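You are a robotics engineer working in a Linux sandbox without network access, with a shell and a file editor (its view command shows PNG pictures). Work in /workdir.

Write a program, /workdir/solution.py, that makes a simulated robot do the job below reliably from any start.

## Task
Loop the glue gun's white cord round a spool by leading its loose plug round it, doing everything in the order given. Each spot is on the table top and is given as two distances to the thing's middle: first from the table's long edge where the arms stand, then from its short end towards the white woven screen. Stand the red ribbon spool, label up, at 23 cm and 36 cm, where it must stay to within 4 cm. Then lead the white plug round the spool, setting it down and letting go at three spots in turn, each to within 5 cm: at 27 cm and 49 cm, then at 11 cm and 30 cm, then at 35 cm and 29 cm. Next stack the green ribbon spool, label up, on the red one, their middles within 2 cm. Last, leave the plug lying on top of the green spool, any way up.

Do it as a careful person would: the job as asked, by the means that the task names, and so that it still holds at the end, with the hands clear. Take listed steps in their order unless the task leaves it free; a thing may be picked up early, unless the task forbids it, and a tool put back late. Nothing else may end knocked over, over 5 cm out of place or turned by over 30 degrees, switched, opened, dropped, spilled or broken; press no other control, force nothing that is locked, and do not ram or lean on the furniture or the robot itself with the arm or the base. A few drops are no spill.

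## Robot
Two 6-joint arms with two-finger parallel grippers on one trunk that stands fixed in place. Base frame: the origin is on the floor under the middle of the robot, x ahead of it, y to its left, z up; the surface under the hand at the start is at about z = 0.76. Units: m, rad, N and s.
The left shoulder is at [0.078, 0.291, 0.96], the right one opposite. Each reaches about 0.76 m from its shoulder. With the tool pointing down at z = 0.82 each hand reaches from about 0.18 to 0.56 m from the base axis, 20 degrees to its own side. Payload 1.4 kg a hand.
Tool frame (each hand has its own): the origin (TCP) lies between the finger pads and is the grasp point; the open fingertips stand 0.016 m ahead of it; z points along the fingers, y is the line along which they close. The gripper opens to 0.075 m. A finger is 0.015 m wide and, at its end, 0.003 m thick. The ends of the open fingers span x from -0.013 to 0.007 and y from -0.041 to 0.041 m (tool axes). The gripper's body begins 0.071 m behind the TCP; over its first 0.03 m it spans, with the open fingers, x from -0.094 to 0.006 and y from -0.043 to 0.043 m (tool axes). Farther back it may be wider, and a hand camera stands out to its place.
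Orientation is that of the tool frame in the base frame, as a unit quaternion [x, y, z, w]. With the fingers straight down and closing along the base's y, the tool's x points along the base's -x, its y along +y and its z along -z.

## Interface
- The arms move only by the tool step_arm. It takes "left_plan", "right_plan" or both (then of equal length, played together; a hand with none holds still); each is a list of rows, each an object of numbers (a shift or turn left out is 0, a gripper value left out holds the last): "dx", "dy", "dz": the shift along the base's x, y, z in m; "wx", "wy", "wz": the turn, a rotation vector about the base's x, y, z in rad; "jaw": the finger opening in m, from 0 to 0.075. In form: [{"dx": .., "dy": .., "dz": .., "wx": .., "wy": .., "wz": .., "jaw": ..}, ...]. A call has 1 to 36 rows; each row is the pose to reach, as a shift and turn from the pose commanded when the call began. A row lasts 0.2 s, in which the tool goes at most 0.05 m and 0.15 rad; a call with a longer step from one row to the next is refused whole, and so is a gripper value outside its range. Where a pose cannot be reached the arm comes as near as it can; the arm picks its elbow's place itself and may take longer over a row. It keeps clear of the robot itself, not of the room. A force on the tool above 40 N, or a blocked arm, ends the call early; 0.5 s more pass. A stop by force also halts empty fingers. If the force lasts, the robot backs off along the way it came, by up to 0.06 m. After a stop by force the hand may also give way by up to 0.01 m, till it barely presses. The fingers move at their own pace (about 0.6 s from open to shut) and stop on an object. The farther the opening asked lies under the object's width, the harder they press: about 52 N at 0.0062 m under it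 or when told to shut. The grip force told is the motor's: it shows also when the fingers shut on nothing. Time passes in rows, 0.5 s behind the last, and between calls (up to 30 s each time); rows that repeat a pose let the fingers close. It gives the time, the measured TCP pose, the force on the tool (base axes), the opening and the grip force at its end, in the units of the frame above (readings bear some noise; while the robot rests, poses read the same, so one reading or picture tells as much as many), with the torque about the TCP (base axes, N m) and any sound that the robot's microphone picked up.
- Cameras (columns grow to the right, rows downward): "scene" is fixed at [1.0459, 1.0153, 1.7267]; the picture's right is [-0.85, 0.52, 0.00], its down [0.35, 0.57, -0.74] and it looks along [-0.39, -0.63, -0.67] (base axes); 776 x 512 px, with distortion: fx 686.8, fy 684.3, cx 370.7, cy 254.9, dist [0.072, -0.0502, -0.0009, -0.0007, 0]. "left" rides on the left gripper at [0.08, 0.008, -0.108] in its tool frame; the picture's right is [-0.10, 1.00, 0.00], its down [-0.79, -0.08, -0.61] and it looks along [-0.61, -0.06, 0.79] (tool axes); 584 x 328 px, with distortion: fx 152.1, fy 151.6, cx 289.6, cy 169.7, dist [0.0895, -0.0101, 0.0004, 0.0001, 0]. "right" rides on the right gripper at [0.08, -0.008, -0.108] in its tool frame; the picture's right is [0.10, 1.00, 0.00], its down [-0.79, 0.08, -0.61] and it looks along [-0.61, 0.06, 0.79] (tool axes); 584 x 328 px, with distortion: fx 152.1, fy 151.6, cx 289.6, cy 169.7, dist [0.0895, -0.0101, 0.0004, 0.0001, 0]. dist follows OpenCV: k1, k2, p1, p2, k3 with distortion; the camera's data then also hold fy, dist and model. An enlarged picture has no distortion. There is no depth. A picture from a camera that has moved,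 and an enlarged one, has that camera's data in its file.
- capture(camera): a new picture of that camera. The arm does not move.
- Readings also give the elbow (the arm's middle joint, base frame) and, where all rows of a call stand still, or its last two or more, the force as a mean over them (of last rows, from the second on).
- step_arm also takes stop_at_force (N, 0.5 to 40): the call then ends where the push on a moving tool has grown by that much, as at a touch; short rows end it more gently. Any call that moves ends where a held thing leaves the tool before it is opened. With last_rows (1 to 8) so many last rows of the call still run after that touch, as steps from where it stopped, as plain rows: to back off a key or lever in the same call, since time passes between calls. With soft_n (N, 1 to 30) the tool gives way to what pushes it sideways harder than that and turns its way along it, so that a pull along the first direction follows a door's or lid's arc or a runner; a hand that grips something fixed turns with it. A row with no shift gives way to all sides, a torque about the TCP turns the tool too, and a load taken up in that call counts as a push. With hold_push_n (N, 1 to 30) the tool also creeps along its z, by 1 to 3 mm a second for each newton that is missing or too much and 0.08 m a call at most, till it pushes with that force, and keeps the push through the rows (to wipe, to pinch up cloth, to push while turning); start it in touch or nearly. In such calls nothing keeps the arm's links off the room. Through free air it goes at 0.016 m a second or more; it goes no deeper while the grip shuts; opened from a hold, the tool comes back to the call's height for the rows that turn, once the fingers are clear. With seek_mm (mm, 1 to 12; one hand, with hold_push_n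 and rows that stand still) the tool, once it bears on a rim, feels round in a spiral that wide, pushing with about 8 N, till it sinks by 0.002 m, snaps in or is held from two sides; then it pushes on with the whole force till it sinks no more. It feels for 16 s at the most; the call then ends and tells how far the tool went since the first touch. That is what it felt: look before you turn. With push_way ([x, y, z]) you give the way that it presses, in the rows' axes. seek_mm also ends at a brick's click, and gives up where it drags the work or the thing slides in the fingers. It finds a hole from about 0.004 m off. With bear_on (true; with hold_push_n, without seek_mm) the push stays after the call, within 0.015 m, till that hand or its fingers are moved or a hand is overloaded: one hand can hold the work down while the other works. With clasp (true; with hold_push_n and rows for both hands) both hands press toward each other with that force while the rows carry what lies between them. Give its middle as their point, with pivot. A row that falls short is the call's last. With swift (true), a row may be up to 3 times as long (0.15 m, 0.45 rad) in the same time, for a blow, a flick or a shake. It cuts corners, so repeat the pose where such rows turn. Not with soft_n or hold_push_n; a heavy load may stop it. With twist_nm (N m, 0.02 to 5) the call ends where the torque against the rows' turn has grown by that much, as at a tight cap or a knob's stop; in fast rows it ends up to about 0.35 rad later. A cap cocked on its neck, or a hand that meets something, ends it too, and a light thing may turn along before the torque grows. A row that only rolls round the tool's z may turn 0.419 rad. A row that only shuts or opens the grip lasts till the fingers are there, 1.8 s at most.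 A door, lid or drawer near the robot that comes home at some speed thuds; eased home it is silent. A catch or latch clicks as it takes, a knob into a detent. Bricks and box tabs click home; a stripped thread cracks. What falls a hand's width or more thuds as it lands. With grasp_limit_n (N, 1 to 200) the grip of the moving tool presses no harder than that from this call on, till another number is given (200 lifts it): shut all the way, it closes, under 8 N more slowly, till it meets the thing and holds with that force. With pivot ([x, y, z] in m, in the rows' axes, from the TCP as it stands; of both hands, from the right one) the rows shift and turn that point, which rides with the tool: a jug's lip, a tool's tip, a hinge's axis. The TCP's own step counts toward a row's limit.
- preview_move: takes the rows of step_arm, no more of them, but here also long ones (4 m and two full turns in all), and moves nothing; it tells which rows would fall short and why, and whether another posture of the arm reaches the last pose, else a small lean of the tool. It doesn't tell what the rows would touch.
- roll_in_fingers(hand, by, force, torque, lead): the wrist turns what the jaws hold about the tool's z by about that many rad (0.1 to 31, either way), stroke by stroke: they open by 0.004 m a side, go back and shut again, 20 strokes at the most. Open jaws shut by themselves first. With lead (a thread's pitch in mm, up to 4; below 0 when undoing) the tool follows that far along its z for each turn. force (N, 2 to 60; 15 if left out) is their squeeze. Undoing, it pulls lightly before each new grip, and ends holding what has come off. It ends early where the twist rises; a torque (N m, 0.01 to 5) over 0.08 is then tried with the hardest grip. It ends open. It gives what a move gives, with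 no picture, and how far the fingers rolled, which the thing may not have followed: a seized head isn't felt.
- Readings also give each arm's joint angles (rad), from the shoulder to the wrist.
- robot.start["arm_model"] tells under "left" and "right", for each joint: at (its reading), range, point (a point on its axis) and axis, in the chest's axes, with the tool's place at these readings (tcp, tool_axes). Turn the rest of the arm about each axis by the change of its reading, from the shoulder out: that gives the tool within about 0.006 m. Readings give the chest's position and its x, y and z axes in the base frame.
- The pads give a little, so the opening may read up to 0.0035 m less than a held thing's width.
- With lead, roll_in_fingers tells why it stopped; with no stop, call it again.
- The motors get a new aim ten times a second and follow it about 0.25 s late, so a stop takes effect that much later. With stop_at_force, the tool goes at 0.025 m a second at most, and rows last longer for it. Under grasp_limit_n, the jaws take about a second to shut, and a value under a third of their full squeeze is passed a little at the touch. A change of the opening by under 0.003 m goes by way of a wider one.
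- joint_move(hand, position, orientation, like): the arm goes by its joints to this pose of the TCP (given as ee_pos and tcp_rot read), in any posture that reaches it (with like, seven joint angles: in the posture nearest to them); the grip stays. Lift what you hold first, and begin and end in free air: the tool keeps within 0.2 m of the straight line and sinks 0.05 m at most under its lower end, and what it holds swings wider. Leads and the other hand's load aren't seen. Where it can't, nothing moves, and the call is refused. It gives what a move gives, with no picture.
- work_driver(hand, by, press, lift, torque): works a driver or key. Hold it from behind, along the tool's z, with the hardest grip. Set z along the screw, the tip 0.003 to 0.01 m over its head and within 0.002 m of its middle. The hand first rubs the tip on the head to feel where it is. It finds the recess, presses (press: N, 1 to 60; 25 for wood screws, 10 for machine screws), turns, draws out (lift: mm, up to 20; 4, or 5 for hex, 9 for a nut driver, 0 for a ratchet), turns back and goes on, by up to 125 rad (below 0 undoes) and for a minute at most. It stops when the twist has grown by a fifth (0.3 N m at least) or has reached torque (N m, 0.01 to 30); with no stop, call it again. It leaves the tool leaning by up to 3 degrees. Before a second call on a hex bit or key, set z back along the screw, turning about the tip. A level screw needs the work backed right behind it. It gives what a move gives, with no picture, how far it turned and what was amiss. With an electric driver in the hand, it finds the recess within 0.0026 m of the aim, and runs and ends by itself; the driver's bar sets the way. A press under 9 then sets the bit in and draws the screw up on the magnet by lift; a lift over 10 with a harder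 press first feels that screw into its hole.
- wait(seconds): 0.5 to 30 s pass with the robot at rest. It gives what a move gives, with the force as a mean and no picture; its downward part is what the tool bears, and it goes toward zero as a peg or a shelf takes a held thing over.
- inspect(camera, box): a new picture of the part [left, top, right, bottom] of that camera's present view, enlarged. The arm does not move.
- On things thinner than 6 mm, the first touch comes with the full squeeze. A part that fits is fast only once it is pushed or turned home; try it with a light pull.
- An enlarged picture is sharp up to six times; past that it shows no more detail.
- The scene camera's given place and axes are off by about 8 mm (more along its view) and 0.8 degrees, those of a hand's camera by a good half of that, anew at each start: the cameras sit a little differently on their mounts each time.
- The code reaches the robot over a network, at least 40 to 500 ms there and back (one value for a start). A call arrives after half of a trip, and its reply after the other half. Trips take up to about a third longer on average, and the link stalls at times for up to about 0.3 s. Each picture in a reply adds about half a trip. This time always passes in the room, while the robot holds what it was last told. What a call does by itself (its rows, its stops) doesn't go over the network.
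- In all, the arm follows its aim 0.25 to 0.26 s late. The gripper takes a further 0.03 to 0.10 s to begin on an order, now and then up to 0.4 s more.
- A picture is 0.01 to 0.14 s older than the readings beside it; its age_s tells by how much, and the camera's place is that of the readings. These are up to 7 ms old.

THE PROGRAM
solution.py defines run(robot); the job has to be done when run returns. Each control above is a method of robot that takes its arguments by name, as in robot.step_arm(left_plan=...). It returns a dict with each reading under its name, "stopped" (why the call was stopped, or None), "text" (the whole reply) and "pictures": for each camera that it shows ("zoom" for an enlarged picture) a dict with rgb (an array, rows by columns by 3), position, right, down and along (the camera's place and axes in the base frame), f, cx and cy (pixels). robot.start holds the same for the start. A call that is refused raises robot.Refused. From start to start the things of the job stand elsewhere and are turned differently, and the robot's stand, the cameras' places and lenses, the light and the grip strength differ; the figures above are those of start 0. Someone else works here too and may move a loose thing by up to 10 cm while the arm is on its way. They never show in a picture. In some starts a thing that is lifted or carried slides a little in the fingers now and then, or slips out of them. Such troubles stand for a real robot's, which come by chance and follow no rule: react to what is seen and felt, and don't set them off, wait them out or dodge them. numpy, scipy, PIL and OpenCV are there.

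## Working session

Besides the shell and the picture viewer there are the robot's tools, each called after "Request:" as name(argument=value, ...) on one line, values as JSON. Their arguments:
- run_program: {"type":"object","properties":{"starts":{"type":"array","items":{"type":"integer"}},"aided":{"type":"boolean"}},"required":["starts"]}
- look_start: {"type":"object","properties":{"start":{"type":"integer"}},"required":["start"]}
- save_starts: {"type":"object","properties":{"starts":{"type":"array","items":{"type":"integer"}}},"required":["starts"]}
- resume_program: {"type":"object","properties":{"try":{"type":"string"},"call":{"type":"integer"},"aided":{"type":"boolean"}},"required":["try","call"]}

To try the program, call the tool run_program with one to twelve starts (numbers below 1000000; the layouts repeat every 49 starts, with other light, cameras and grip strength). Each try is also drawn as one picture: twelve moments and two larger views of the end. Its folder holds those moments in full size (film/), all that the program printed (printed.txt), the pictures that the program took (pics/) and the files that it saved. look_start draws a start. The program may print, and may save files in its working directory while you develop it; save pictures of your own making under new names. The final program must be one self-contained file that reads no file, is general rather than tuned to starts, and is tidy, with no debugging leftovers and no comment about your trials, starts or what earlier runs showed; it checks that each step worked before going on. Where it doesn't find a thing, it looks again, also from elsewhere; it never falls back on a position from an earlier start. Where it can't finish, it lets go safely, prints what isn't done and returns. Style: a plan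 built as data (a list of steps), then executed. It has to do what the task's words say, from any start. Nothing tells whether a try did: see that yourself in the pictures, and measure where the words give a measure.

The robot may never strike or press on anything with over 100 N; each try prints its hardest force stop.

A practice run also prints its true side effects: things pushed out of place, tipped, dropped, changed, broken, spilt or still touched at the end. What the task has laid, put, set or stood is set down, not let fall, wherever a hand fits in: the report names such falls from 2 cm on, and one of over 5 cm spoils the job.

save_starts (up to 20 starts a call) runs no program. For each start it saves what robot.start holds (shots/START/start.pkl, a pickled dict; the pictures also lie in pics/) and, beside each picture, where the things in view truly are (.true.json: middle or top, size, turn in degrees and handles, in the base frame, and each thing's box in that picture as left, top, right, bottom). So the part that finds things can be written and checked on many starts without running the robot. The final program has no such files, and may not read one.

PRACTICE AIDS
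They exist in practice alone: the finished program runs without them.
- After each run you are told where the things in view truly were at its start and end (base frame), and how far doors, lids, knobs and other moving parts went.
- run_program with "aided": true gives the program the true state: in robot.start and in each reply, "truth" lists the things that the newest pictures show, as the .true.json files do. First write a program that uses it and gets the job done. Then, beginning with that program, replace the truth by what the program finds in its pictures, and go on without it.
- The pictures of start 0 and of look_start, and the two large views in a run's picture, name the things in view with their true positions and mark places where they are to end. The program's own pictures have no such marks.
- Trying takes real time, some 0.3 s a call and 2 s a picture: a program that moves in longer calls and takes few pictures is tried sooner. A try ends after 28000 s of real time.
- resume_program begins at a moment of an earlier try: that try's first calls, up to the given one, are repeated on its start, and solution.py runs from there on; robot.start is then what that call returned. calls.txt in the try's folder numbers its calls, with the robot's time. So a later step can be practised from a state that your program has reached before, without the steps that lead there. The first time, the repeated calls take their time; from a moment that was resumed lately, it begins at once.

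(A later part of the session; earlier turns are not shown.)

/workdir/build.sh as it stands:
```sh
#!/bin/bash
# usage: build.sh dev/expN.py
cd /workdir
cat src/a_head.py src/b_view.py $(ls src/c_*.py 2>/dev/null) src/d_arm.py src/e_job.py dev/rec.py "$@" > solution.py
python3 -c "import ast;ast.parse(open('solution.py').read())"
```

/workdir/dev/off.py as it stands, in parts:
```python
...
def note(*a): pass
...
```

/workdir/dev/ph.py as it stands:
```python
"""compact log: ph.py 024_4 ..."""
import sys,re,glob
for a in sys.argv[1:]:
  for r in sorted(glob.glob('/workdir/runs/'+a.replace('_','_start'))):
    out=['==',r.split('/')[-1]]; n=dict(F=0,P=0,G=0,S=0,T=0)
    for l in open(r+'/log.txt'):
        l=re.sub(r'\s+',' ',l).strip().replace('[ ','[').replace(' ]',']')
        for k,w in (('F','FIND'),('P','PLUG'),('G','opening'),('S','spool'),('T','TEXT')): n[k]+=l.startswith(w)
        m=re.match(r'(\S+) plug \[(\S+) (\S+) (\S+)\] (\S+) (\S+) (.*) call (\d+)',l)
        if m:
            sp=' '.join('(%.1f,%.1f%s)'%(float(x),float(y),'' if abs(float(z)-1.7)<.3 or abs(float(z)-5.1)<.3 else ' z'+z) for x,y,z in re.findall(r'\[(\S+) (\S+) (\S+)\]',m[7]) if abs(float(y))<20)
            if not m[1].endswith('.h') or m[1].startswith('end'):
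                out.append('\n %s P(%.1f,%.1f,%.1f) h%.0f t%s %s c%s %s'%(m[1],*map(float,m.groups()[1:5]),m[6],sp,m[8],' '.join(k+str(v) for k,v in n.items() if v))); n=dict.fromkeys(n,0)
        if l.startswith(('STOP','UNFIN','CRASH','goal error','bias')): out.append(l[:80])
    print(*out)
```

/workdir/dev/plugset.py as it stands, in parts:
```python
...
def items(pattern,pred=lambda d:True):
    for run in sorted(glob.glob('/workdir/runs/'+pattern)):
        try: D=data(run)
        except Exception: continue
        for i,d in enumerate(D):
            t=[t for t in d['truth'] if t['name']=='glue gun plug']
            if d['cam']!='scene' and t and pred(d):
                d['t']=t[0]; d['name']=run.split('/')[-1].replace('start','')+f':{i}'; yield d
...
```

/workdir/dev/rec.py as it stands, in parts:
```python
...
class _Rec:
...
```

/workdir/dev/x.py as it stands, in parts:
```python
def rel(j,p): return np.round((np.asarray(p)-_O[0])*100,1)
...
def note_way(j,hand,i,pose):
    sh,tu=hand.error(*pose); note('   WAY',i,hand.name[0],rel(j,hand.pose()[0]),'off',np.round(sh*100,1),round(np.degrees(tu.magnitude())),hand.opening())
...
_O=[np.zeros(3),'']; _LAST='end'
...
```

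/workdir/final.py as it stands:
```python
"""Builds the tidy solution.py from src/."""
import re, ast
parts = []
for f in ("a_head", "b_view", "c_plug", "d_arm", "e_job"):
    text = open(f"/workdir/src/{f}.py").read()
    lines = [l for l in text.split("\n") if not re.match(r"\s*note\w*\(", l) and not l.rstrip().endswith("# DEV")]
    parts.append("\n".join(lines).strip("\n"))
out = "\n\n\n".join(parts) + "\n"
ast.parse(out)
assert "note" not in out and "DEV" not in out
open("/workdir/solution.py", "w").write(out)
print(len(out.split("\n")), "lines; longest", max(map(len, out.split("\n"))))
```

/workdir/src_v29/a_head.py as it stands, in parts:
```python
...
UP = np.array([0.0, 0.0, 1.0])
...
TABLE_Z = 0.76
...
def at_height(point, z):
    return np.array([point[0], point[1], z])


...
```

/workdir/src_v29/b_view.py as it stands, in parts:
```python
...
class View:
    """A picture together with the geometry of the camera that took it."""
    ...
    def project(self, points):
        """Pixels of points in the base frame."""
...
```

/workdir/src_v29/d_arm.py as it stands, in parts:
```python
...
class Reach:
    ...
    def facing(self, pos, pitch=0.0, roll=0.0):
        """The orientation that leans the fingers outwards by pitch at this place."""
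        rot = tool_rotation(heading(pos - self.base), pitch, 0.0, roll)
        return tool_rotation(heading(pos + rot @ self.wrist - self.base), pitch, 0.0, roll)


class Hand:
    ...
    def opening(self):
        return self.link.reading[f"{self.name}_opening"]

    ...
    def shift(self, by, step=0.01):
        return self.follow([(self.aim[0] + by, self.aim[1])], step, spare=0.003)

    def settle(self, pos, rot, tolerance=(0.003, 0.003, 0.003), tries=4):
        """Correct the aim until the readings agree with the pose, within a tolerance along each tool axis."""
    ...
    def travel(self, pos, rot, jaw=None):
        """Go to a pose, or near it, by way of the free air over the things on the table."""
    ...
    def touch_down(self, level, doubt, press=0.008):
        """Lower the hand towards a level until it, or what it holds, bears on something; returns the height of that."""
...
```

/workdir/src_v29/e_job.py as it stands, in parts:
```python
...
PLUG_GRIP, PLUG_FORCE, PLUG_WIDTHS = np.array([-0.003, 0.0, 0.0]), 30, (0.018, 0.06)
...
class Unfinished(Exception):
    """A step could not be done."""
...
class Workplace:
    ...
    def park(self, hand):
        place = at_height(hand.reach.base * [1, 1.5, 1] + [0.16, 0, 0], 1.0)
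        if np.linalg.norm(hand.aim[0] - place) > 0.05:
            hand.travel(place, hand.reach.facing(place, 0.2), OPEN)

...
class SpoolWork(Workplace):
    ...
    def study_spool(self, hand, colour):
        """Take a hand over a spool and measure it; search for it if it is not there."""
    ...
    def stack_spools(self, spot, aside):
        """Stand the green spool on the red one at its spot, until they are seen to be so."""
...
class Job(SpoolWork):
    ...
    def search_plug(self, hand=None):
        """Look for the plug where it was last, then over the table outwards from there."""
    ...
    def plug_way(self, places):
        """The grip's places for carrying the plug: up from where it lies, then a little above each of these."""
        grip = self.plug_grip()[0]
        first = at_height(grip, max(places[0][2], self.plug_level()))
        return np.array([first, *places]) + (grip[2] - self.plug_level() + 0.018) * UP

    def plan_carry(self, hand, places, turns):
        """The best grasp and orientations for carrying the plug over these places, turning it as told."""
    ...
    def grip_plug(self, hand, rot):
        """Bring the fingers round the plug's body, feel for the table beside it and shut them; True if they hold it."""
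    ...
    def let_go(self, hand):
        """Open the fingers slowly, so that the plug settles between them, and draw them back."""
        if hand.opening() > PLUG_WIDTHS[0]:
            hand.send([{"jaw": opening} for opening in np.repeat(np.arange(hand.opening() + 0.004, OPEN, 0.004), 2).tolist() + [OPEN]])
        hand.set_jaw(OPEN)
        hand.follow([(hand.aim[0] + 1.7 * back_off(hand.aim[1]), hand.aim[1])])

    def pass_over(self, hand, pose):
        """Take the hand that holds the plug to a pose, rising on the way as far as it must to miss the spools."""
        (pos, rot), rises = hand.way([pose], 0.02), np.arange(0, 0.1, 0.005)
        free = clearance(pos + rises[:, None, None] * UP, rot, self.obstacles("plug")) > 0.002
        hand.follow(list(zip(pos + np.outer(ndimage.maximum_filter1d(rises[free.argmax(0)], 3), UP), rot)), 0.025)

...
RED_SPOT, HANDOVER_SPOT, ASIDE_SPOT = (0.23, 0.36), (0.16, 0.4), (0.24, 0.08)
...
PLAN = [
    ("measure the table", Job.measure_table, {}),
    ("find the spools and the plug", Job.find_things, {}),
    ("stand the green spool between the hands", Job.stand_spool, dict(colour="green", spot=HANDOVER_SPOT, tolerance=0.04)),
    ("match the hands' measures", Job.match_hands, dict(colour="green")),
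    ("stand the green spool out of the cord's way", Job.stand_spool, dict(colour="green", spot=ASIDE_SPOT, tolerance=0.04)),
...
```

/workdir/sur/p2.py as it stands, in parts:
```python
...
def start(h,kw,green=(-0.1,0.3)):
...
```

View /workdir/dev/a.png

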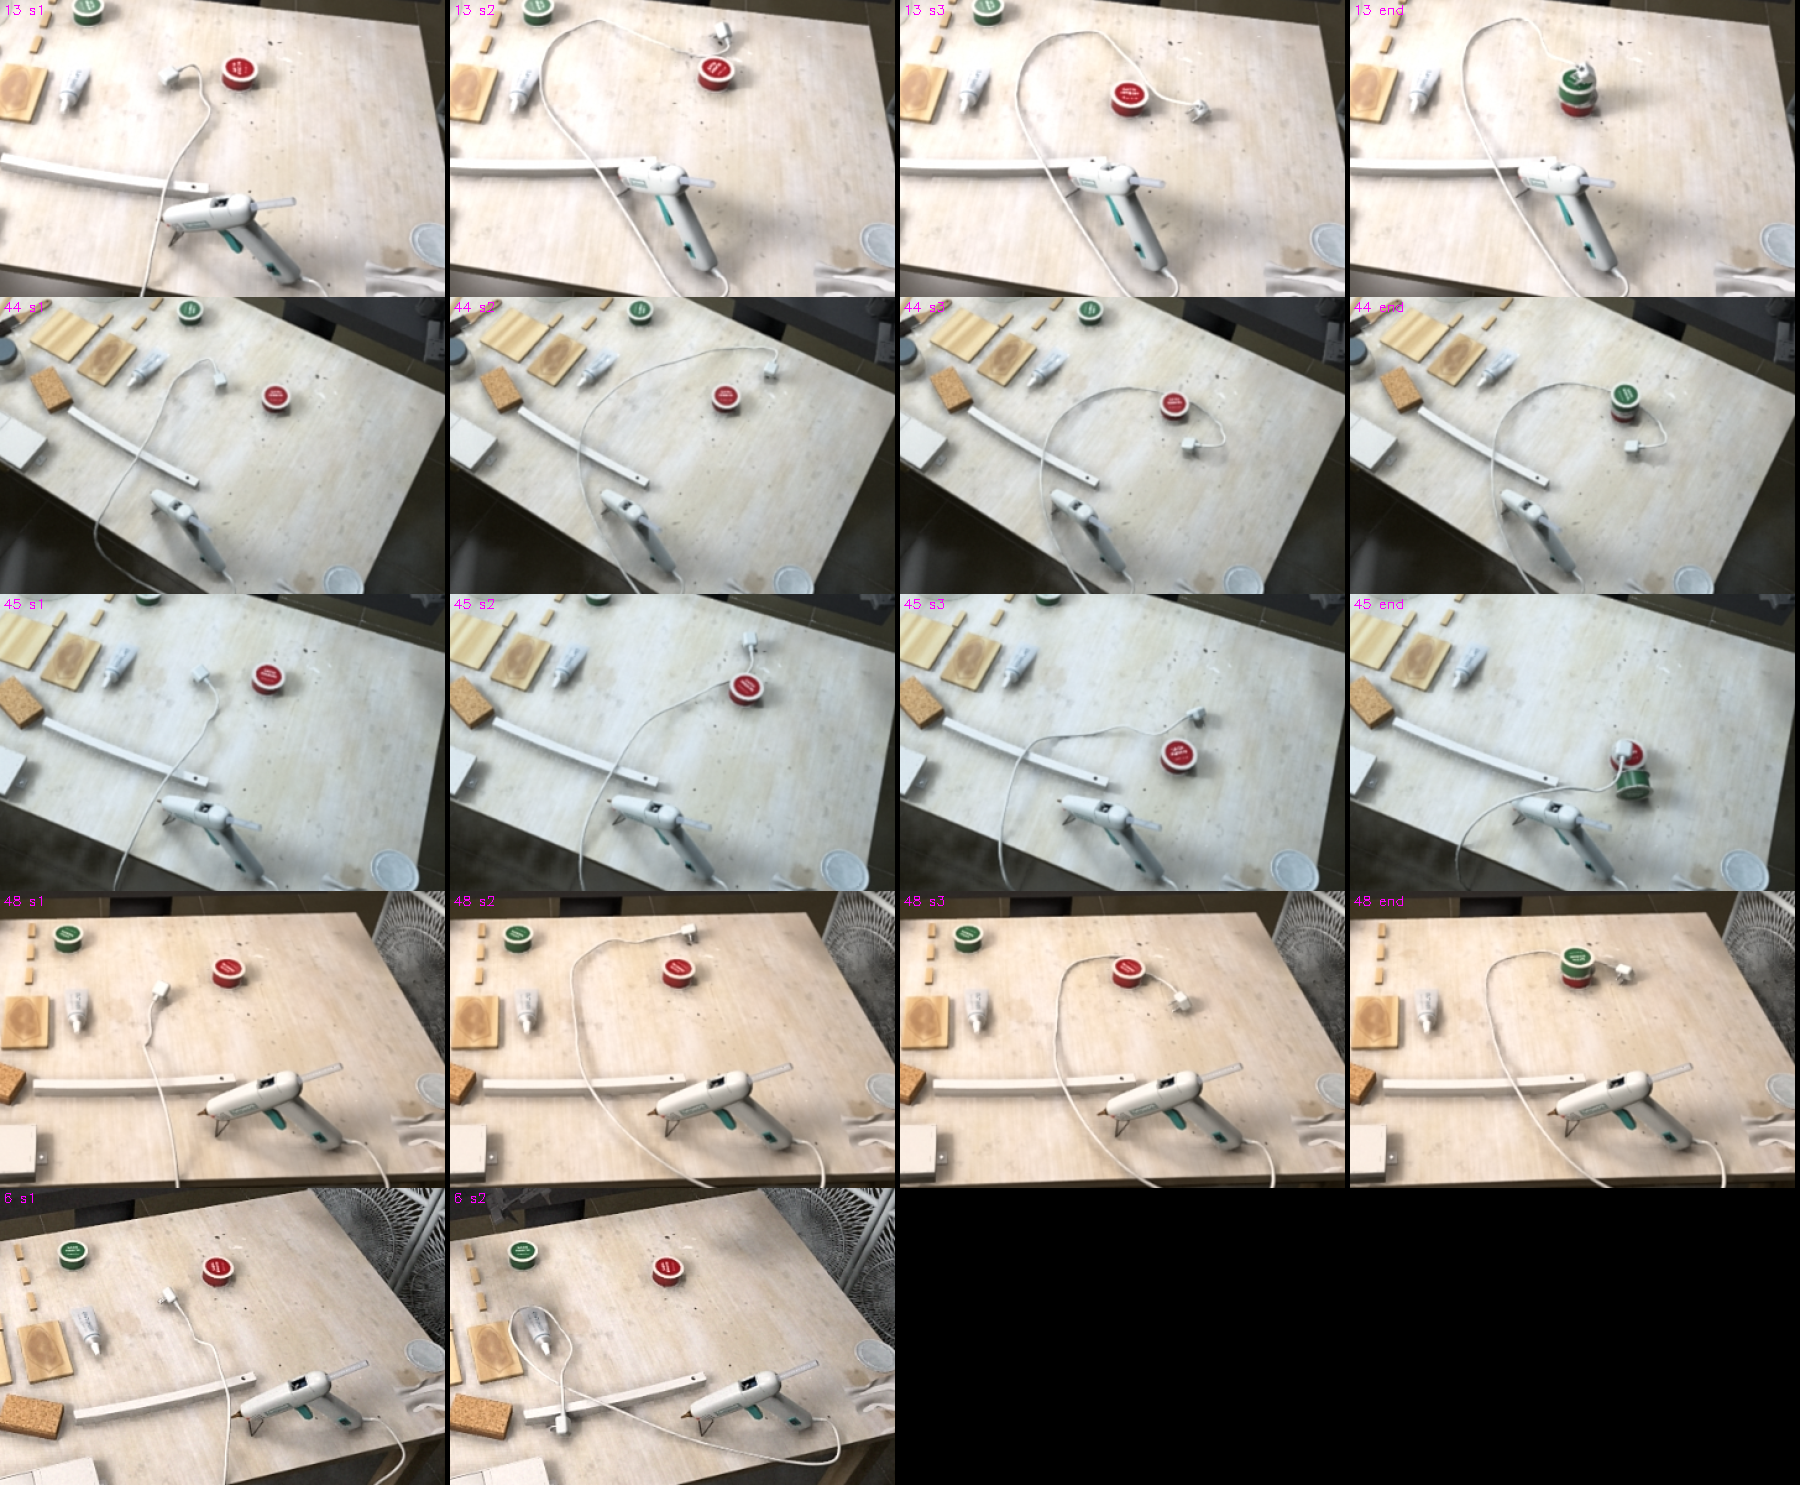

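```bash
cd /workdir && cat > dev/loop1.py <<'EOF'

def snap(j,tag):
    c=View(j.link.robot.start['pictures']['scene']).project(_O[0]+[0.14,-0.04,0.0]).astype(int); w,h=(186,123)
    c=np.clip(c,[w,h],[776-w,512-h]); r=j.link.robot.inspect(camera='scene',box=[int(c[0]-w),int(c[1]-h),int(c[0]+w),int(c[1]+h)]); _DATA[-1]['tag']=tag
    t=_TRUTH.get('plug'); gun=[(rel(j,x['centre'])[:2],x['yaw']) for x in r['truth'] if x['name']=='hot glue gun']
    if t: note(tag,'plug',rel(j,t['centre']),(t['yaw']+270)%360-180,t['tilt'],*[rel(j,x['centre']) for x in r['truth'] if x['name']=='ribbon spool'],'call',j.link.robot.n,'t',j.link.reading['time_s'],'gun',gun)
class LoopJob(Job):
    pinning=None
    def take_turn(self,hand):
        for other in self.hands:
            if other is not hand and other is not self.pinning: self.park(other)
    def pin(self,hand):
        top=self.spools['red']; rot=hand.reach.facing(top,0.55); self.pinning=hand
        tip=rot@np.array([0,0,0.016])
        hand.travel(top-tip+0.04*UP,rot,0.0); hand.settle(top-tip+0.03*UP,rot,(0.004,0.004,0.006),2)
        hand.touch_down(top[2]-tip[2],0.01); hand.shift(-0.006*UP); note('  pinned',rel(self,hand.pose()[0]+tip))
    def unpin(self):
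        hand,self.pinning=self.pinning,None
        hand.shift(0.05*UP); self.park(hand)
    def low(self,hand,route,tag,mid={},level=0.0,shots=()):
        o=self.spot(*RED_SPOT)
        places=[o+[r[0],r[1],level+(r[3] if len(r)>3 else -0.008)] for r in route]; turns=np.radians([r[2] for r in route])
        for _ in range(4):
            if self.plug_seen_by is not hand: self.search_plug(hand)
            carry=self.plan_carry(hand,places,turns)
            if carry.cost>=10: raise Unfinished('reach')
            if self.grip_plug(hand,carry.grasp): break
        else: raise Unfinished('grip')
        way=self.plug_way(places); hand.shift(0.012*UP)
        for i,pose in enumerate(zip(way-carry.rots@PLUG_GRIP,carry.rots)):
            self.pass_over(hand,pose); note_way(self,hand,i,pose)
            if hand.opening()<PLUG_WIDTHS[0]: raise Unfinished('slip')
            if i in mid: mid[i]()
            if i in shots: snap(self,f'{tag}.{i}')
        hand.settle(*pose,(0.004,0.004,0.01),2); hand.touch_down(pose[0][2]-0.018-route[-1][3] if len(route[-1])>3 else pose[0][2]-0.01,0.01)
        self.plug=self.plug._replace(centre=at_height(hand.pose()[0],TABLE_Z+level+0.025))
        snap(self,tag+'.h'); self.let_go(hand); self.park(hand); self.link.robot.wait(seconds=2); snap(self,tag)
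def script(j):
    left,right=j.hands
    j.low(left,[(-0.08,-0.14,-10),(-0.17,-0.1,-45),(-0.175,-0.04,-65),(-0.175,0.07,-85),(-0.135,0.07,-70)],'s2',{3:lambda:j.pin(right)},shots=(3,))
    j.low(left,[(-0.12,0.14,-40),(0.0,0.17,-80),(0.13,0.17,-110),(0.18,0.13,-125),(0.10,0.09,-100)],'s3',shots=(4,))
    j.unpin(); j.link.robot.wait(seconds=3); snap(j,'free')
    j.search_plug(left)
    spot=tuple((j.study_spool(left,'red')-j.corner)@j.table_axes.T)
    j.stack_spools(spot,ASIDE_SPOT); snap(j,'stacked')
    g=(j.spools['green']-j.spot(*RED_SPOT))
    j.low(left,[(g[0]+0.02,g[1]+0.11,10,-0.06),(g[0]-0.05,g[1]+0.07,10,0.0),(g[0]-0.03,g[1]-0.02,0,0.01),(g[0],g[1]-0.005,10,0.0)],'end',level=0.068)
def run(robot):
    robot=_Rec(robot); j=LoopJob(robot)
    f=[t for t in robot.start.get('truth',[]) if t['name']=='craft table far end'][0]['top']; _O[0]=np.array([f[0]-0.35+0.23,f[1]+0.22-0.36,TABLE_Z])
    note('origin',_O[0]); j.corner=np.array([f[0]-0.35,f[1]+0.22,TABLE_Z]); j.table_axes=np.array([[1.0,0,0],[0,-1.0,0]])
    try:
        for tag,(name,step,details) in list(zip('table find hand match aside red s1'.split(),PLAN))[1:]:
            _O[1]=tag; note('STEP',name,'call',robot.n); step(j,**details)
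        snap(j,'s1'); note('STEP script',robot.n)
        link,j.link=j.link,None
        for h in j.hands: h.link=None
        _pickle.dump(dict(o=_O[0],job={k:v for k,v in j.__dict__.items() if k not in('hands','plug','plug_seen_by','failed_grasps')},plug=tuple(j.plug),n=robot.n,start=robot.start,
            hands=[dict(bias=h.bias,aim=h.aim,shifts=h.shifts) for h in j.hands]),open('state.pkl','wb'))
        j.link=link
        for h in j.hands: h.link=link
        script(j); note('RESULT done')
    except Unfinished as e: note('UNFINISHED',e); snap(j,'end')
    except Exception: note('CRASH',_tb.format_exc()); print('CRASH')
    finally: _pickle.dump(_DATA,open('data.pkl','wb'))
EOF
./build.sh dev/x.py dev/loop1.py && echo ok
```

```text
ok
```

Request:
run_program(starts=[0,3,45,1,10], aided=true)

```text
start 0: the program ran to its end; ended at 594 s after 363 calls; force stops 0; side effects: none; picture: runs/031_start0/film.png
truly, at the start (base frame, m): ribbon spool middle [0.499, -0.042, 0.777], turned 89.0 degrees; craft table far end top [0.55, 0.23, 0.76], turned 0.0 degrees; glue gun plug middle [0.61, -0.019, 0.78], turned 156.0 degrees; craft table top [0.66, -0.5, 0.76], turned 0.0 degrees; ribbon spool middle [0.334, -0.108, 0.777], turned 39.0 degrees; small wooden block middle [0.33, -0.33, 0.765], turned 0.0 degrees; craft adhesive tube middle [0.52, -0.23, 0.771], turned 90.0 degrees; small wooden block middle [0.25, -0.33, 0.765], turned 0.0 degrees; small wooden block middle [0.41, -0.33, 0.765], turned 0.0 degrees; adhesive tube cap middle [0.582, -0.23, 0.779], turned 90.0 degrees; wooden plaque middle [0.55, -0.33, 0.767], turned 0.0 degrees; small wooden block middle [0.45, -0.41, 0.765], turned 0.0 degrees; candle holder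 middle [0.318, -0.506, 0.822], turned 0.0 degrees; round glass plate middle [0.32, -0.51, 0.762], turned 0.0 degrees; wooden slat middle [0.723, -0.13, 0.773], turned 90.0 degrees
truly, at the end (base frame, m): ribbon spool middle [0.466, 0.099, 0.777], turned 119.0 degrees; craft table far end top [0.55, 0.23, 0.76], turned 0.0 degrees; glue gun plug middle [0.527, 0.059, 0.778], turned 24.0 degrees; craft table top [0.66, -0.5, 0.76], turned 0.0 degrees; ribbon spool middle [0.487, 0.171, 0.795], turned 164.0 degrees; candle holder middle [0.318, -0.506, 0.822], turned 0.0 degrees; glue gun cord middle [0.687, 0.008, 0.771]; round glass plate middle [0.32, -0.51, 0.762], turned 0.0 degrees; loaded glue stick middle [0.833, 0.12, 0.918], slid to 0.0 (shut 0.0, open 0.134); metal disc middle [0.743, 0.414, 0.762], turned 0.0 degrees; hot glue gun middle [0.821, 0.081, 0.792], turned 74.0 degrees; glue gun trigger middle [0.823, 0.086, 0.812], turned to -0.0 degrees (shut 0.0, open 20.0); small wooden block middle [0.25, -0.33, 0.765], turned 0.0 degrees; glue gun switch middle [0.861, 0.151, 0.802], slid to 0.009 (shut 0.0, open 0.009); small wooden block middle [0.33, -0.33, 0.765], turned 0.0 degrees; crumpled wipe middle [0.831, 0.372, 0.768], its own corners [[0.793, 0.303, 0.767], [0.866, 0.299, 0.77], [0.872, 0.448, 0.765], [0.794, 0.449, 0.775]], 78% lying open
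truly, parts that move: glue gun stand turns from 0 (shut) to 120 (open) degrees: -0 at the start, -0 to -0 on the way, -0 at the end; glue gun trigger turns from 0 (shut) to 20 (open) degrees: -0 at the start, -0 to -0 on the way, -0 at the end; loaded glue stick slides from 0 (shut) to 134 (open) mm: 0 at the start, 0 to 0 on the way, 0 at the end; glue gun switch slides from 0 (shut) to 9 (open) mm: 9 at the start, 9 to 9 on the way, 9 at the end; front screen wing turns from 0 (shut) to 80 (open) degrees: 0 at the start, 0 to 0 on the way, 0 at the end

start 3: the program ran to its end; ended at 1002 s after 398 calls; force stops 0; side effects: none; picture: runs/031_start3/film.png
truly, at the start (base frame, m): ribbon spool middle [0.52, -0.109, 0.777], turned -33.0 degrees; craft table far end top [0.6, 0.18, 0.76], turned 0.0 degrees; glue gun plug middle [0.61, -0.086, 0.78], turned -109.0 degrees; craft table top [0.71, -0.55, 0.76], turned 0.0 degrees; ribbon spool middle [0.326, -0.176, 0.777], turned 144.0 degrees; small wooden block middle [0.3, -0.38, 0.765], turned 0.0 degrees; small wooden block middle [0.38, -0.38, 0.765], turned 0.0 degrees; small wooden block middle [0.46, -0.38, 0.765], turned 0.0 degrees; craft adhesive tube middle [0.57, -0.28, 0.771], turned 90.0 degrees; adhesive tube cap middle [0.632, -0.28, 0.779], turned 90.0 degrees; small wooden block middle [0.5, -0.46, 0.765], turned 0.0 degrees; candle holder middle [0.368, -0.556, 0.822], turned 0.0 degrees; wooden plaque middle [0.6, -0.38, 0.767], turned 0.0 degrees
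truly, at the end (base frame, m): ribbon spool middle [0.489, 0.047, 0.777], turned -17.0 degrees; craft table far end top [0.6, 0.18, 0.76], turned 0.0 degrees; glue gun plug middle [0.349, 0.095, 0.781], turned -171.0 degrees; craft table top [0.71, -0.55, 0.76], turned 0.0 degrees; ribbon spool middle [0.489, 0.303, 0.777], turned -157.0 degrees; sanding block middle [0.748, -0.435, 0.775], turned 64.0 degrees; adhesive tube cap middle [0.632, -0.28, 0.779], turned 90.0 degrees; wooden plaque middle [0.6, -0.38, 0.767], turned 0.0 degrees; wooden slat middle [0.773, -0.18, 0.773], turned 90.0 degrees; craft adhesive tube middle [0.57, -0.28, 0.771], turned 90.0 degrees; lid middle [0.745, -0.57, 0.832], turned -90.0 degrees; chalk paint jar middle [0.745, -0.57, 0.798], turned -90.0 degrees; square base board middle [0.595, -0.52, 0.766], turned 0.0 degrees; front screen wing middle [0.044, 0.762, 0.847], turned to 0.0 degrees (shut 0.0, open 80.0); small wooden block middle [0.5, -0.46, 0.765], turned 0.0 degrees; small wooden block middle [0.46, -0.38, 0.765], turned 0.0 degrees
truly, parts that move: front screen wing turns from 0 (shut) to 80 (open) degrees: 0 at the start, 0 to 0 on the way, 0 at the end; glue gun stand turns from 0 (shut) to 120 (open) degrees: -0 at the start, -0 to -0 on the way, -0 at the end; glue gun trigger turns from 0 (shut) to 20 (open) degrees: -0 at the start, -0 to -0 on the way, -0 at the end; loaded glue stick slides from 0 (shut) to 134 (open) mm: 0 at the start, 0 to 0 on the way, 0 at the end; glue gun switch slides from 0 (shut) to 9 (open) mm: 9 at the start, 9 to 9 on the way, 9 at the end

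start 45: the program ran to its end; ended at 652 s after 399 calls; force stops 0; side effects: none; picture: runs/031_start45/film.png
truly, at the start (base frame, m): ribbon spool middle [0.455, -0.03, 0.777], turned 78.0 degrees; craft table far end top [0.55, 0.28, 0.76], turned 0.0 degrees; glue gun plug middle [0.61, -0.012, 0.78], turned -23.0 degrees; craft table top [0.66, -0.45, 0.76], turned 0.0 degrees; ribbon spool middle [0.308, -0.087, 0.777], turned -103.0 degrees; small wooden block middle [0.33, -0.28, 0.765], turned 0.0 degrees; small wooden block middle [0.25, -0.28, 0.765], turned 0.0 degrees; small wooden block middle [0.41, -0.28, 0.765], turned 0.0 degrees; craft adhesive tube middle [0.52, -0.18, 0.771], turned 90.0 degrees; adhesive tube cap middle [0.582, -0.18, 0.779], turned 90.0 degrees; small wooden block middle [0.45, -0.36, 0.765], turned 0.0 degrees; wooden plaque middle [0.55, -0.28, 0.767], turned 0.0 degrees; candle holder middle [0.318, -0.456, 0.822], turned 0.0 degrees; round glass plate middle [0.32, -0.46, 0.762], turned 0.0 degrees; square base board middle [0.545, -0.42, 0.766], turned 0.0 degrees
truly, at the end (base frame, m): ribbon spool middle [0.595, 0.116, 0.777], turned 32.0 degrees; craft table far end top [0.55, 0.28, 0.76], turned 0.0 degrees; glue gun plug middle [0.598, 0.112, 0.813], turned -53.0 degrees; craft table top [0.66, -0.45, 0.76], turned 0.0 degrees; ribbon spool middle [0.683, 0.108, 0.795], turned -98.0 degrees; candle holder middle [0.318, -0.456, 0.822], turned 0.0 degrees; round glass plate middle [0.32, -0.46, 0.762], turned 0.0 degrees; small wooden block middle [0.25, -0.28, 0.765], turned 0.0 degrees; small wooden block middle [0.33, -0.28, 0.765], turned 0.0 degrees; small wooden block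 middle [0.45, -0.36, 0.765], turned 0.0 degrees; small wooden block middle [0.41, -0.28, 0.765], turned 0.0 degrees; wooden slat middle [0.237, -0.77, 0.773], turned 90.0 degrees; square base board middle [0.545, -0.42, 0.766], turned 0.0 degrees; wooden slat middle [0.286, -0.77, 0.773], turned 90.0 degrees; wooden slat middle [0.337, -0.77, 0.773], turned 90.0 degrees; paint brush middle [0.562, -0.55, 0.767], turned -17.0 degrees
truly, parts that move: glue gun stand turns from 0 (shut) to 120 (open) degrees: -0 at the start, -0 to -0 on the way, -0 at the end; loaded glue stick slides from 0 (shut) to 134 (open) mm: 0 at the start, 0 to 0 on the way, 0 at the end; glue gun trigger turns from 0 (shut) to 20 (open) degrees: -0 at the start, -0 to -0 on the way, -0 at the end; glue gun switch slides from 0 (shut) to 9 (open) mm: 9 at the start, 9 to 9 on the way, 9 at the end

start 1: the program ran to its end; ended at 487 s after 262 calls; force stops 0; side effects: none; picture: runs/031_start1/film.png
truly, at the start (base frame, m): ribbon spool middle [0.468, -0.167, 0.777], turned 1.0 degrees; craft table far end top [0.55, 0.18, 0.76], turned 0.0 degrees; glue gun plug middle [0.653, -0.094, 0.78], turned 67.0 degrees; craft table top [0.66, -0.55, 0.76], turned 0.0 degrees; ribbon spool middle [0.336, -0.186, 0.777], turned 48.0 degrees; small wooden block middle [0.25, -0.38, 0.765], turned 0.0 degrees; small wooden block middle [0.33, -0.38, 0.765], turned 0.0 degrees; small wooden block middle [0.41, -0.38, 0.765], turned 0.0 degrees; craft adhesive tube middle [0.52, -0.28, 0.771], turned 90.0 degrees; adhesive tube cap middle [0.582, -0.28, 0.779], turned 90.0 degrees; small wooden block middle [0.45, -0.46, 0.765], turned 0.0 degrees; wooden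 plaque middle [0.55, -0.38, 0.767], turned 0.0 degrees; candle holder middle [0.318, -0.556, 0.822], turned 0.0 degrees
truly, at the end (base frame, m): ribbon spool middle [0.473, 0.111, 0.777], turned 0.0 degrees; craft table far end top [0.55, 0.18, 0.76], turned 0.0 degrees; glue gun plug middle [0.3, 0.103, 0.78], turned -14.0 degrees; craft table top [0.66, -0.55, 0.76], turned 0.0 degrees; ribbon spool middle [0.441, 0.307, 0.777], turned 117.0 degrees; glue gun cord middle [0.718, 0.044, 0.752]; craft adhesive tube middle [0.52, -0.28, 0.771], turned 90.0 degrees; adhesive tube cap middle [0.582, -0.28, 0.779], turned 90.0 degrees; wooden slat middle [0.723, -0.18, 0.773], turned 90.0 degrees; glue gun stand middle [0.802, -0.037, 0.778], turned to -0.0 degrees (shut 0.0, open 120.0); small wooden block middle [0.41, -0.38, 0.765], turned 0.0 degrees; hot glue gun middle [0.821, 0.031, 0.792], turned 74.0 degrees; glue gun trigger middle [0.823, 0.036, 0.812], turned to -0.0 degrees (shut 0.0, open 20.0); small wooden block middle [0.33, -0.38, 0.765], turned 0.0 degrees; wooden plaque middle [0.55, -0.38, 0.767], turned 0.0 degrees; loaded glue stick middle [0.833, 0.07, 0.918], slid to 0.0 (shut 0.0, open 0.134)
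truly, parts that move: front screen wing turns from 0 (shut) to 80 (open) degrees: 0 at the start, 0 to 0 on the way, 0 at the end; glue gun stand turns from 0 (shut) to 120 (open) degrees: -0 at the start, -0 to -0 on the way, -0 at the end; glue gun trigger turns from 0 (shut) to 20 (open) degrees: -0 at the start, -0 to -0 on the way, -0 at the end; loaded glue stick slides from 0 (shut) to 134 (open) mm: 0 at the start, 0 to 0 on the way, 0 at the end

start 10: the program ran to its end; ended at 757 s after 401 calls; force stops 0; side effects: none; picture: runs/031_start10/film.png
truly, at the start (base frame, m): ribbon spool middle [0.467, -0.124, 0.777], turned 130.0 degrees; craft table far end top [0.5, 0.18, 0.76], turned 0.0 degrees; glue gun plug middle [0.614, -0.102, 0.78], turned -78.0 degrees; craft table top [0.61, -0.55, 0.76], turned 0.0 degrees; ribbon spool middle [0.331, -0.146, 0.777], turned 69.0 degrees; craft adhesive tube middle [0.47, -0.28, 0.771], turned 90.0 degrees; small wooden block middle [0.36, -0.38, 0.765], turned 0.0 degrees; small wooden block middle [0.28, -0.38, 0.765], turned 0.0 degrees; adhesive tube cap middle [0.532, -0.28, 0.779], turned 90.0 degrees; small wooden block middle [0.2, -0.38, 0.765], turned 0.0 degrees; wooden plaque middle [0.5, -0.38, 0.767], turned 0.0 degrees; small wooden block middle [0.4, -0.46, 0.765], turned 0.0 degrees; candle holder middle [0.268, -0.556, 0.822], turned 0.0 degrees; wooden slat middle [0.673, -0.18, 0.773], turned 90.0 degrees; square base board middle [0.495, -0.52, 0.766], turned 0.0 degrees; round glass plate middle [0.27, -0.56, 0.762], turned 0.0 degrees
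truly, at the end (base frame, m): ribbon spool middle [0.573, 0.064, 0.777], turned 141.0 degrees; craft table far end top [0.5, 0.18, 0.76], turned 0.0 degrees; glue gun plug middle [0.504, 0.025, 0.776], turned -67.0 degrees; craft table top [0.61, -0.55, 0.76], turned 0.0 degrees; ribbon spool middle [0.598, 0.067, 0.811], turned 117.0 degrees; candle holder middle [0.268, -0.556, 0.822], turned 0.0 degrees; round glass plate middle [0.27, -0.56, 0.762], turned 0.0 degrees; small wooden block middle [0.2, -0.38, 0.765], turned 0.0 degrees; small wooden block middle [0.28, -0.38, 0.765], turned 0.0 degrees; small wooden block middle [0.36, -0.38, 0.765], turned 0.0 degrees; small wooden block middle [0.4, -0.46, 0.765], turned 0.0 degrees; square base board middle [0.495, -0.52, 0.766], turned 0.0 degrees; wooden plaque middle [0.5, -0.38, 0.767], turned 0.0 degrees; craft adhesive tube middle [0.47, -0.28, 0.771], turned 90.0 degrees; paint brush middle [0.512, -0.65, 0.767], turned -17.0 degrees; front screen wing middle [-0.056, 0.762, 0.847], turned to 0.0 degrees (shut 0.0, open 80.0)
truly, parts that move: front screen wing turns from 0 (shut) to 80 (open) degrees: 0 at the start, 0 to 0 on the way, 0 at the end; loaded glue stick slides from 0 (shut) to 134 (open) mm: 0 at the start, 0 to 0 on the way, 0 at the end; glue gun stand turns from 0 (shut) to 120 (open) degrees: -0 at the start, -0 to -0 on the way, -0 at the end; glue gun trigger turns from 0 (shut) to 20 (open) degrees: -0 at the start, -0 to -0 on the way, -0 at the end; glue gun switch slides from 0 (shut) to 9 (open) mm: 9 at the start, 9 to 9 on the way, 9 at the end
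```

```bash
cd /workdir && ls && python3 final.py && diff solution.py solution_v30.py && echo same && wc -l solution.py && python3 dev/ph.py '031_*' | head -120
```

```text
build.sh
dev
final.py
pics
runs
shots
solution.py
solution_v30.py
src
src_v20
src_v24
src_v26
src_v29
start0
sur
1391 lines; longest 140
same
1390 solution.py
== 031_start0 bias [0.0027 -0.0169 0.] [-0.0027 0.0169 0.] 
 s1 P(3.1,-13.0,2.0) h-104 t2 (0.5,0.2) c144 F3 P3 G4 S17 
 s2.3 P(-17.2,-5.0,3.2) h-169 t4 (0.5,0.2) c185 F1 P1 G1 T6 
 s2 P(-12.9,5.9,2.0) h-172 t9 (0.5,0.2) c203  
 s3.4 P(16.6,14.5,3.0) h58 t4 (8.9,8.1) c235 F1 P1 G1 T1 
 s3 P(11.8,10.8,1.9) h88 t26 (4.4,4.2) c252  
 free P(11.8,10.8,1.9) h88 t26 (4.4,4.2) c257  UNFINISHED the green spool was not found 
 end P(9.7,-3.1,1.8) h114 t49 (3.6,0.9) (5.7,8.1 z3.5) c363 F1 P1 G1 S26
== 031_start1 bias [-0.0011 -0.0129 0.] [0.0011 0.0129 0.] 
 s1 P(3.5,-12.6,2.1) h144 t6 (0.2,0.8) c137 F3 P3 G4 S14 
 s2.3 P(-17.0,-3.7,2.7) h75 t6 (0.3,0.9) c178 F1 P1 G1 T4 
 s2 P(-13.0,6.3,2.0) h76 t3 (4.3,7.1) c196  UNFINISHED grip 
 end P(-13.0,6.3,2.0) h76 t3 (4.3,7.1) c262 F5 P5 G3 T26
== 031_start10 bias [-0.0034 0.0012 0.] [0.0034 -0.0012 0.] 
 s1 P(3.3,-12.8,1.8) h47 t66 (0.6,-0.2) c193 F5 P5 G5 S15 
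 s2.3 P(-18.2,-4.4,2.8) h-22 t53 (0.6,-0.2) c232 F1 P1 G1 T6 
 s2 P(-13.9,5.9,1.8) h-5 t66 (1.7,1.5) c249 T1 
 s3.4 P(18.2,12.9,3.8) h-107 t65 (12.9,1.9) c281 F1 P1 G1 
 s3 P(10.1,8.8,1.7) h-1 t90 (14.1,0.6) c299  
 free P(10.1,8.8,1.7) h-1 t90 (14.1,0.6) c304  
 stacked P(10.1,8.8,1.7) h-1 t90 (14.1,0.6) (14.1,0.4) c355 F1 P1 G1 S11 
 end.h P(14.6,-0.0,6.6) h39 t93 (17.9,2.1) (20.2,2.1) c394 G1 
 end P(12.4,-1.5,1.6) h23 t90 (19.3,2.4) (21.8,2.7) c401 
== 031_start3 bias [0.0004 -0.0154 0.] [-0.0003 0.0154 0.] 
 s1 P(2.4,-12.6,2.0) h-16 t9 (0.5,0.4) c132 F3 P3 G4 S14 
 s2.3 P(-16.7,-4.5,2.5) h-81 t9 (0.6,0.5) c176 F1 P1 G1 
 s2 P(-13.1,5.5,2.1) h-81 t13 (0.7,0.6) c193  UNFINISHED the plug was not found 
 end P(-13.1,5.5,2.1) h-81 t13 (0.9,0.7) c398 F51 P18 G2 T39
== 031_start45 bias [0.0018 -0.0065 0.] [-0.0018 0.0065 0.] 
 s1 P(3.7,-13.8,2.0) h58 t11 (0.6,-0.8) c155 F3 P3 G4 S15 
 s2.3 P(-17.7,-4.8,3.1) h-8 t12 (0.6,-0.8) c203 F1 P1 G1 T1 
 s2 P(-13.5,6.1,2.1) h-8 t9 (1.1,1.0) c221  
 s3.4 P(18.0,12.5,4.0) h-118 t11 (12.8,0.2) c251 F1 P1 G1 
 s3 P(9.2,10.7,1.9) h-23 t57 (16.3,-2.3) c270  
 free P(9.2,10.7,1.9) h-23 t57 (16.3,-2.3) c275  
 stacked P(9.2,10.7,1.9) h-23 t57 (16.5,-2.4) (16.8,-2.6) c354 F1 P1 G2 S14 
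 end.h P(16.8,-1.9,6.8) h-13 t58 (16.5,-2.4) (25.2,-4.1 z3.5) c392 G1 
 end P(16.8,-2.8,5.3) h37 t56 (16.5,-2.4) (25.3,-3.2 z3.5) c399 
```

```bash
cd /workdir && cat dev/loop1.py && ls runs | tail -20 && ls runs/031_start0 runs/031_start0/film
```

```text
def snap(j,tag):
    c=View(j.link.robot.start['pictures']['scene']).project(_O[0]+[0.14,-0.04,0.0]).astype(int); w,h=(186,123)
    c=np.clip(c,[w,h],[776-w,512-h]); r=j.link.robot.inspect(camera='scene',box=[int(c[0]-w),int(c[1]-h),int(c[0]+w),int(c[1]+h)]); _DATA[-1]['tag']=tag
    t=_TRUTH.get('plug'); gun=[(rel(j,x['centre'])[:2],x['yaw']) for x in r['truth'] if x['name']=='hot glue gun']
    if t: note(tag,'plug',rel(j,t['centre']),(t['yaw']+270)%360-180,t['tilt'],*[rel(j,x['centre']) for x in r['truth'] if x['name']=='ribbon spool'],'call',j.link.robot.n,'t',j.link.reading['time_s'],'gun',gun)
class LoopJob(Job):
    pinning=None
    def take_turn(self,hand):
        for other in self.hands:
            if other is not hand and other is not self.pinning: self.park(other)
    def pin(self,hand):
        top=self.spools['red']; rot=hand.reach.facing(top,0.55); self.pinning=hand
        tip=rot@np.array([0,0,0.016])
        hand.travel(top-tip+0.04*UP,rot,0.0); hand.settle(top-tip+0.03*UP,rot,(0.004,0.004,0.006),2)
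        hand.touch_down(top[2]-tip[2],0.01); hand.shift(-0.006*UP); note('  pinned',rel(self,hand.pose()[0]+tip))
    def unpin(self):
        hand,self.pinning=self.pinning,None
        hand.shift(0.05*UP); self.park(hand)
    def low(self,hand,route,tag,mid={},level=0.0,shots=()):
        o=self.spot(*RED_SPOT)
        places=[o+[r[0],r[1],level+(r[3] if len(r)>3 else -0.008)] for r in route]; turns=np.radians([r[2] for r in route])
        for _ in range(4):
            if self.plug_seen_by is not hand: self.search_plug(hand)
            carry=self.plan_carry(hand,places,turns)
            if carry.cost>=10: raise Unfinished('reach')
            if self.grip_plug(hand,carry.grasp): break
        else: raise Unfinished('grip')
        way=self.plug_way(places); hand.shift(0.012*UP)
        for i,pose in enumerate(zip(way-carry.rots@PLUG_GRIP,carry.rots)):
            self.pass_over(hand,pose); note_way(self,hand,i,pose)
            if hand.opening()<PLUG_WIDTHS[0]: raise Unfinished('slip')
            if i in mid: mid[i]()
            if i in shots: snap(self,f'{tag}.{i}')
        hand.settle(*pose,(0.004,0.004,0.01),2); hand.touch_down(pose[0][2]-0.018-route[-1][3] if len(route[-1])>3 else pose[0][2]-0.01,0.01)
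        self.plug=self.plug._replace(centre=at_height(hand.pose()[0],TABLE_Z+level+0.025))
        snap(self,tag+'.h'); self.let_go(hand); self.park(hand); self.link.robot.wait(seconds=2); snap(self,tag)
def script(j):
    left,right=j.hands
    j.low(left,[(-0.08,-0.14,-10),(-0.17,-0.1,-45),(-0.175,-0.04,-65),(-0.175,0.07,-85),(-0.135,0.07,-70)],'s2',{3:lambda:j.pin(right)},shots=(3,))
    j.low(left,[(-0.12,0.14,-40),(0.0,0.17,-80),(0.13,0.17,-110),(0.18,0.13,-125),(0.10,0.09,-100)],'s3',shots=(4,))
    j.unpin(); j.link.robot.wait(seconds=3); snap(j,'free')
    j.search_plug(left)
    spot=tuple((j.study_spool(left,'red')-j.corner)@j.table_axes.T)
    j.stack_spools(spot,ASIDE_SPOT); snap(j,'stacked')
    g=(j.spools['green']-j.spot(*RED_SPOT))
    j.low(left,[(g[0]+0.02,g[1]+0.11,10,-0.06),(g[0]-0.05,g[1]+0.07,10,0.0),(g[0]-0.03,g[1]-0.02,0,0.01),(g[0],g[1]-0.005,10,0.0)],'end',level=0.068)
def run(robot):
    robot=_Rec(robot); j=LoopJob(robot)
    f=[t for t in robot.start.get('truth',[]) if t['name']=='craft table far end'][0]['top']; _O[0]=np.array([f[0]-0.35+0.23,f[1]+0.22-0.36,TABLE_Z])
    note('origin',_O[0]); j.corner=np.array([f[0]-0.35,f[1]+0.22,TABLE_Z]); j.table_axes=np.array([[1.0,0,0],[0,-1.0,0]])
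    try:
        for tag,(name,step,details) in list(zip('table find hand match aside red s1'.split(),PLAN))[1:]:
            _O[1]=tag; note('STEP',name,'call',robot.n); step(j,**details)
        snap(j,'s1'); note('STEP script',robot.n)
        link,j.link=j.link,None
        for h in j.hands: h.link=None
        _pickle.dump(dict(o=_O[0],job={k:v for k,v in j.__dict__.items() if k not in('hands','plug','plug_seen_by','failed_grasps')},plug=tuple(j.plug),n=robot.n,start=robot.start,
            hands=[dict(bias=h.bias,aim=h.aim,shifts=h.shifts) for h in j.hands]),open('state.pkl','wb'))
        j.link=link
        for h in j.hands: h.link=link
        script(j); note('RESULT done')
    except Unfinished as e: note('UNFINISHED',e); snap(j,'end')
    except Exception: note('CRASH',_tb.format_exc()); print('CRASH')
    finally: _pickle.dump(_DATA,open('data.pkl','wb'))
029_start66
029_start7
029_start72
029_start76
029_start82
030_start205
030_start207
030_start209
030_start211
030_start215
030_start217
030_start220
030_start222
030_start224
030_start228
031_start0
031_start1
031_start10
031_start3
031_start45
runs/031_start0:
calls.txt
data.pkl
film
film.png
log.txt
pics
printed.txt
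solution.py
state.pkl

runs/031_start0/film:
00_0s.png
01_16s.png
02_49s.png
03_87s.png
04_117s.png
05_147s.png
06_187s.png
07_234s.png
08_291s.png
09_403s.png
10_500s.png
11_594s.png
```

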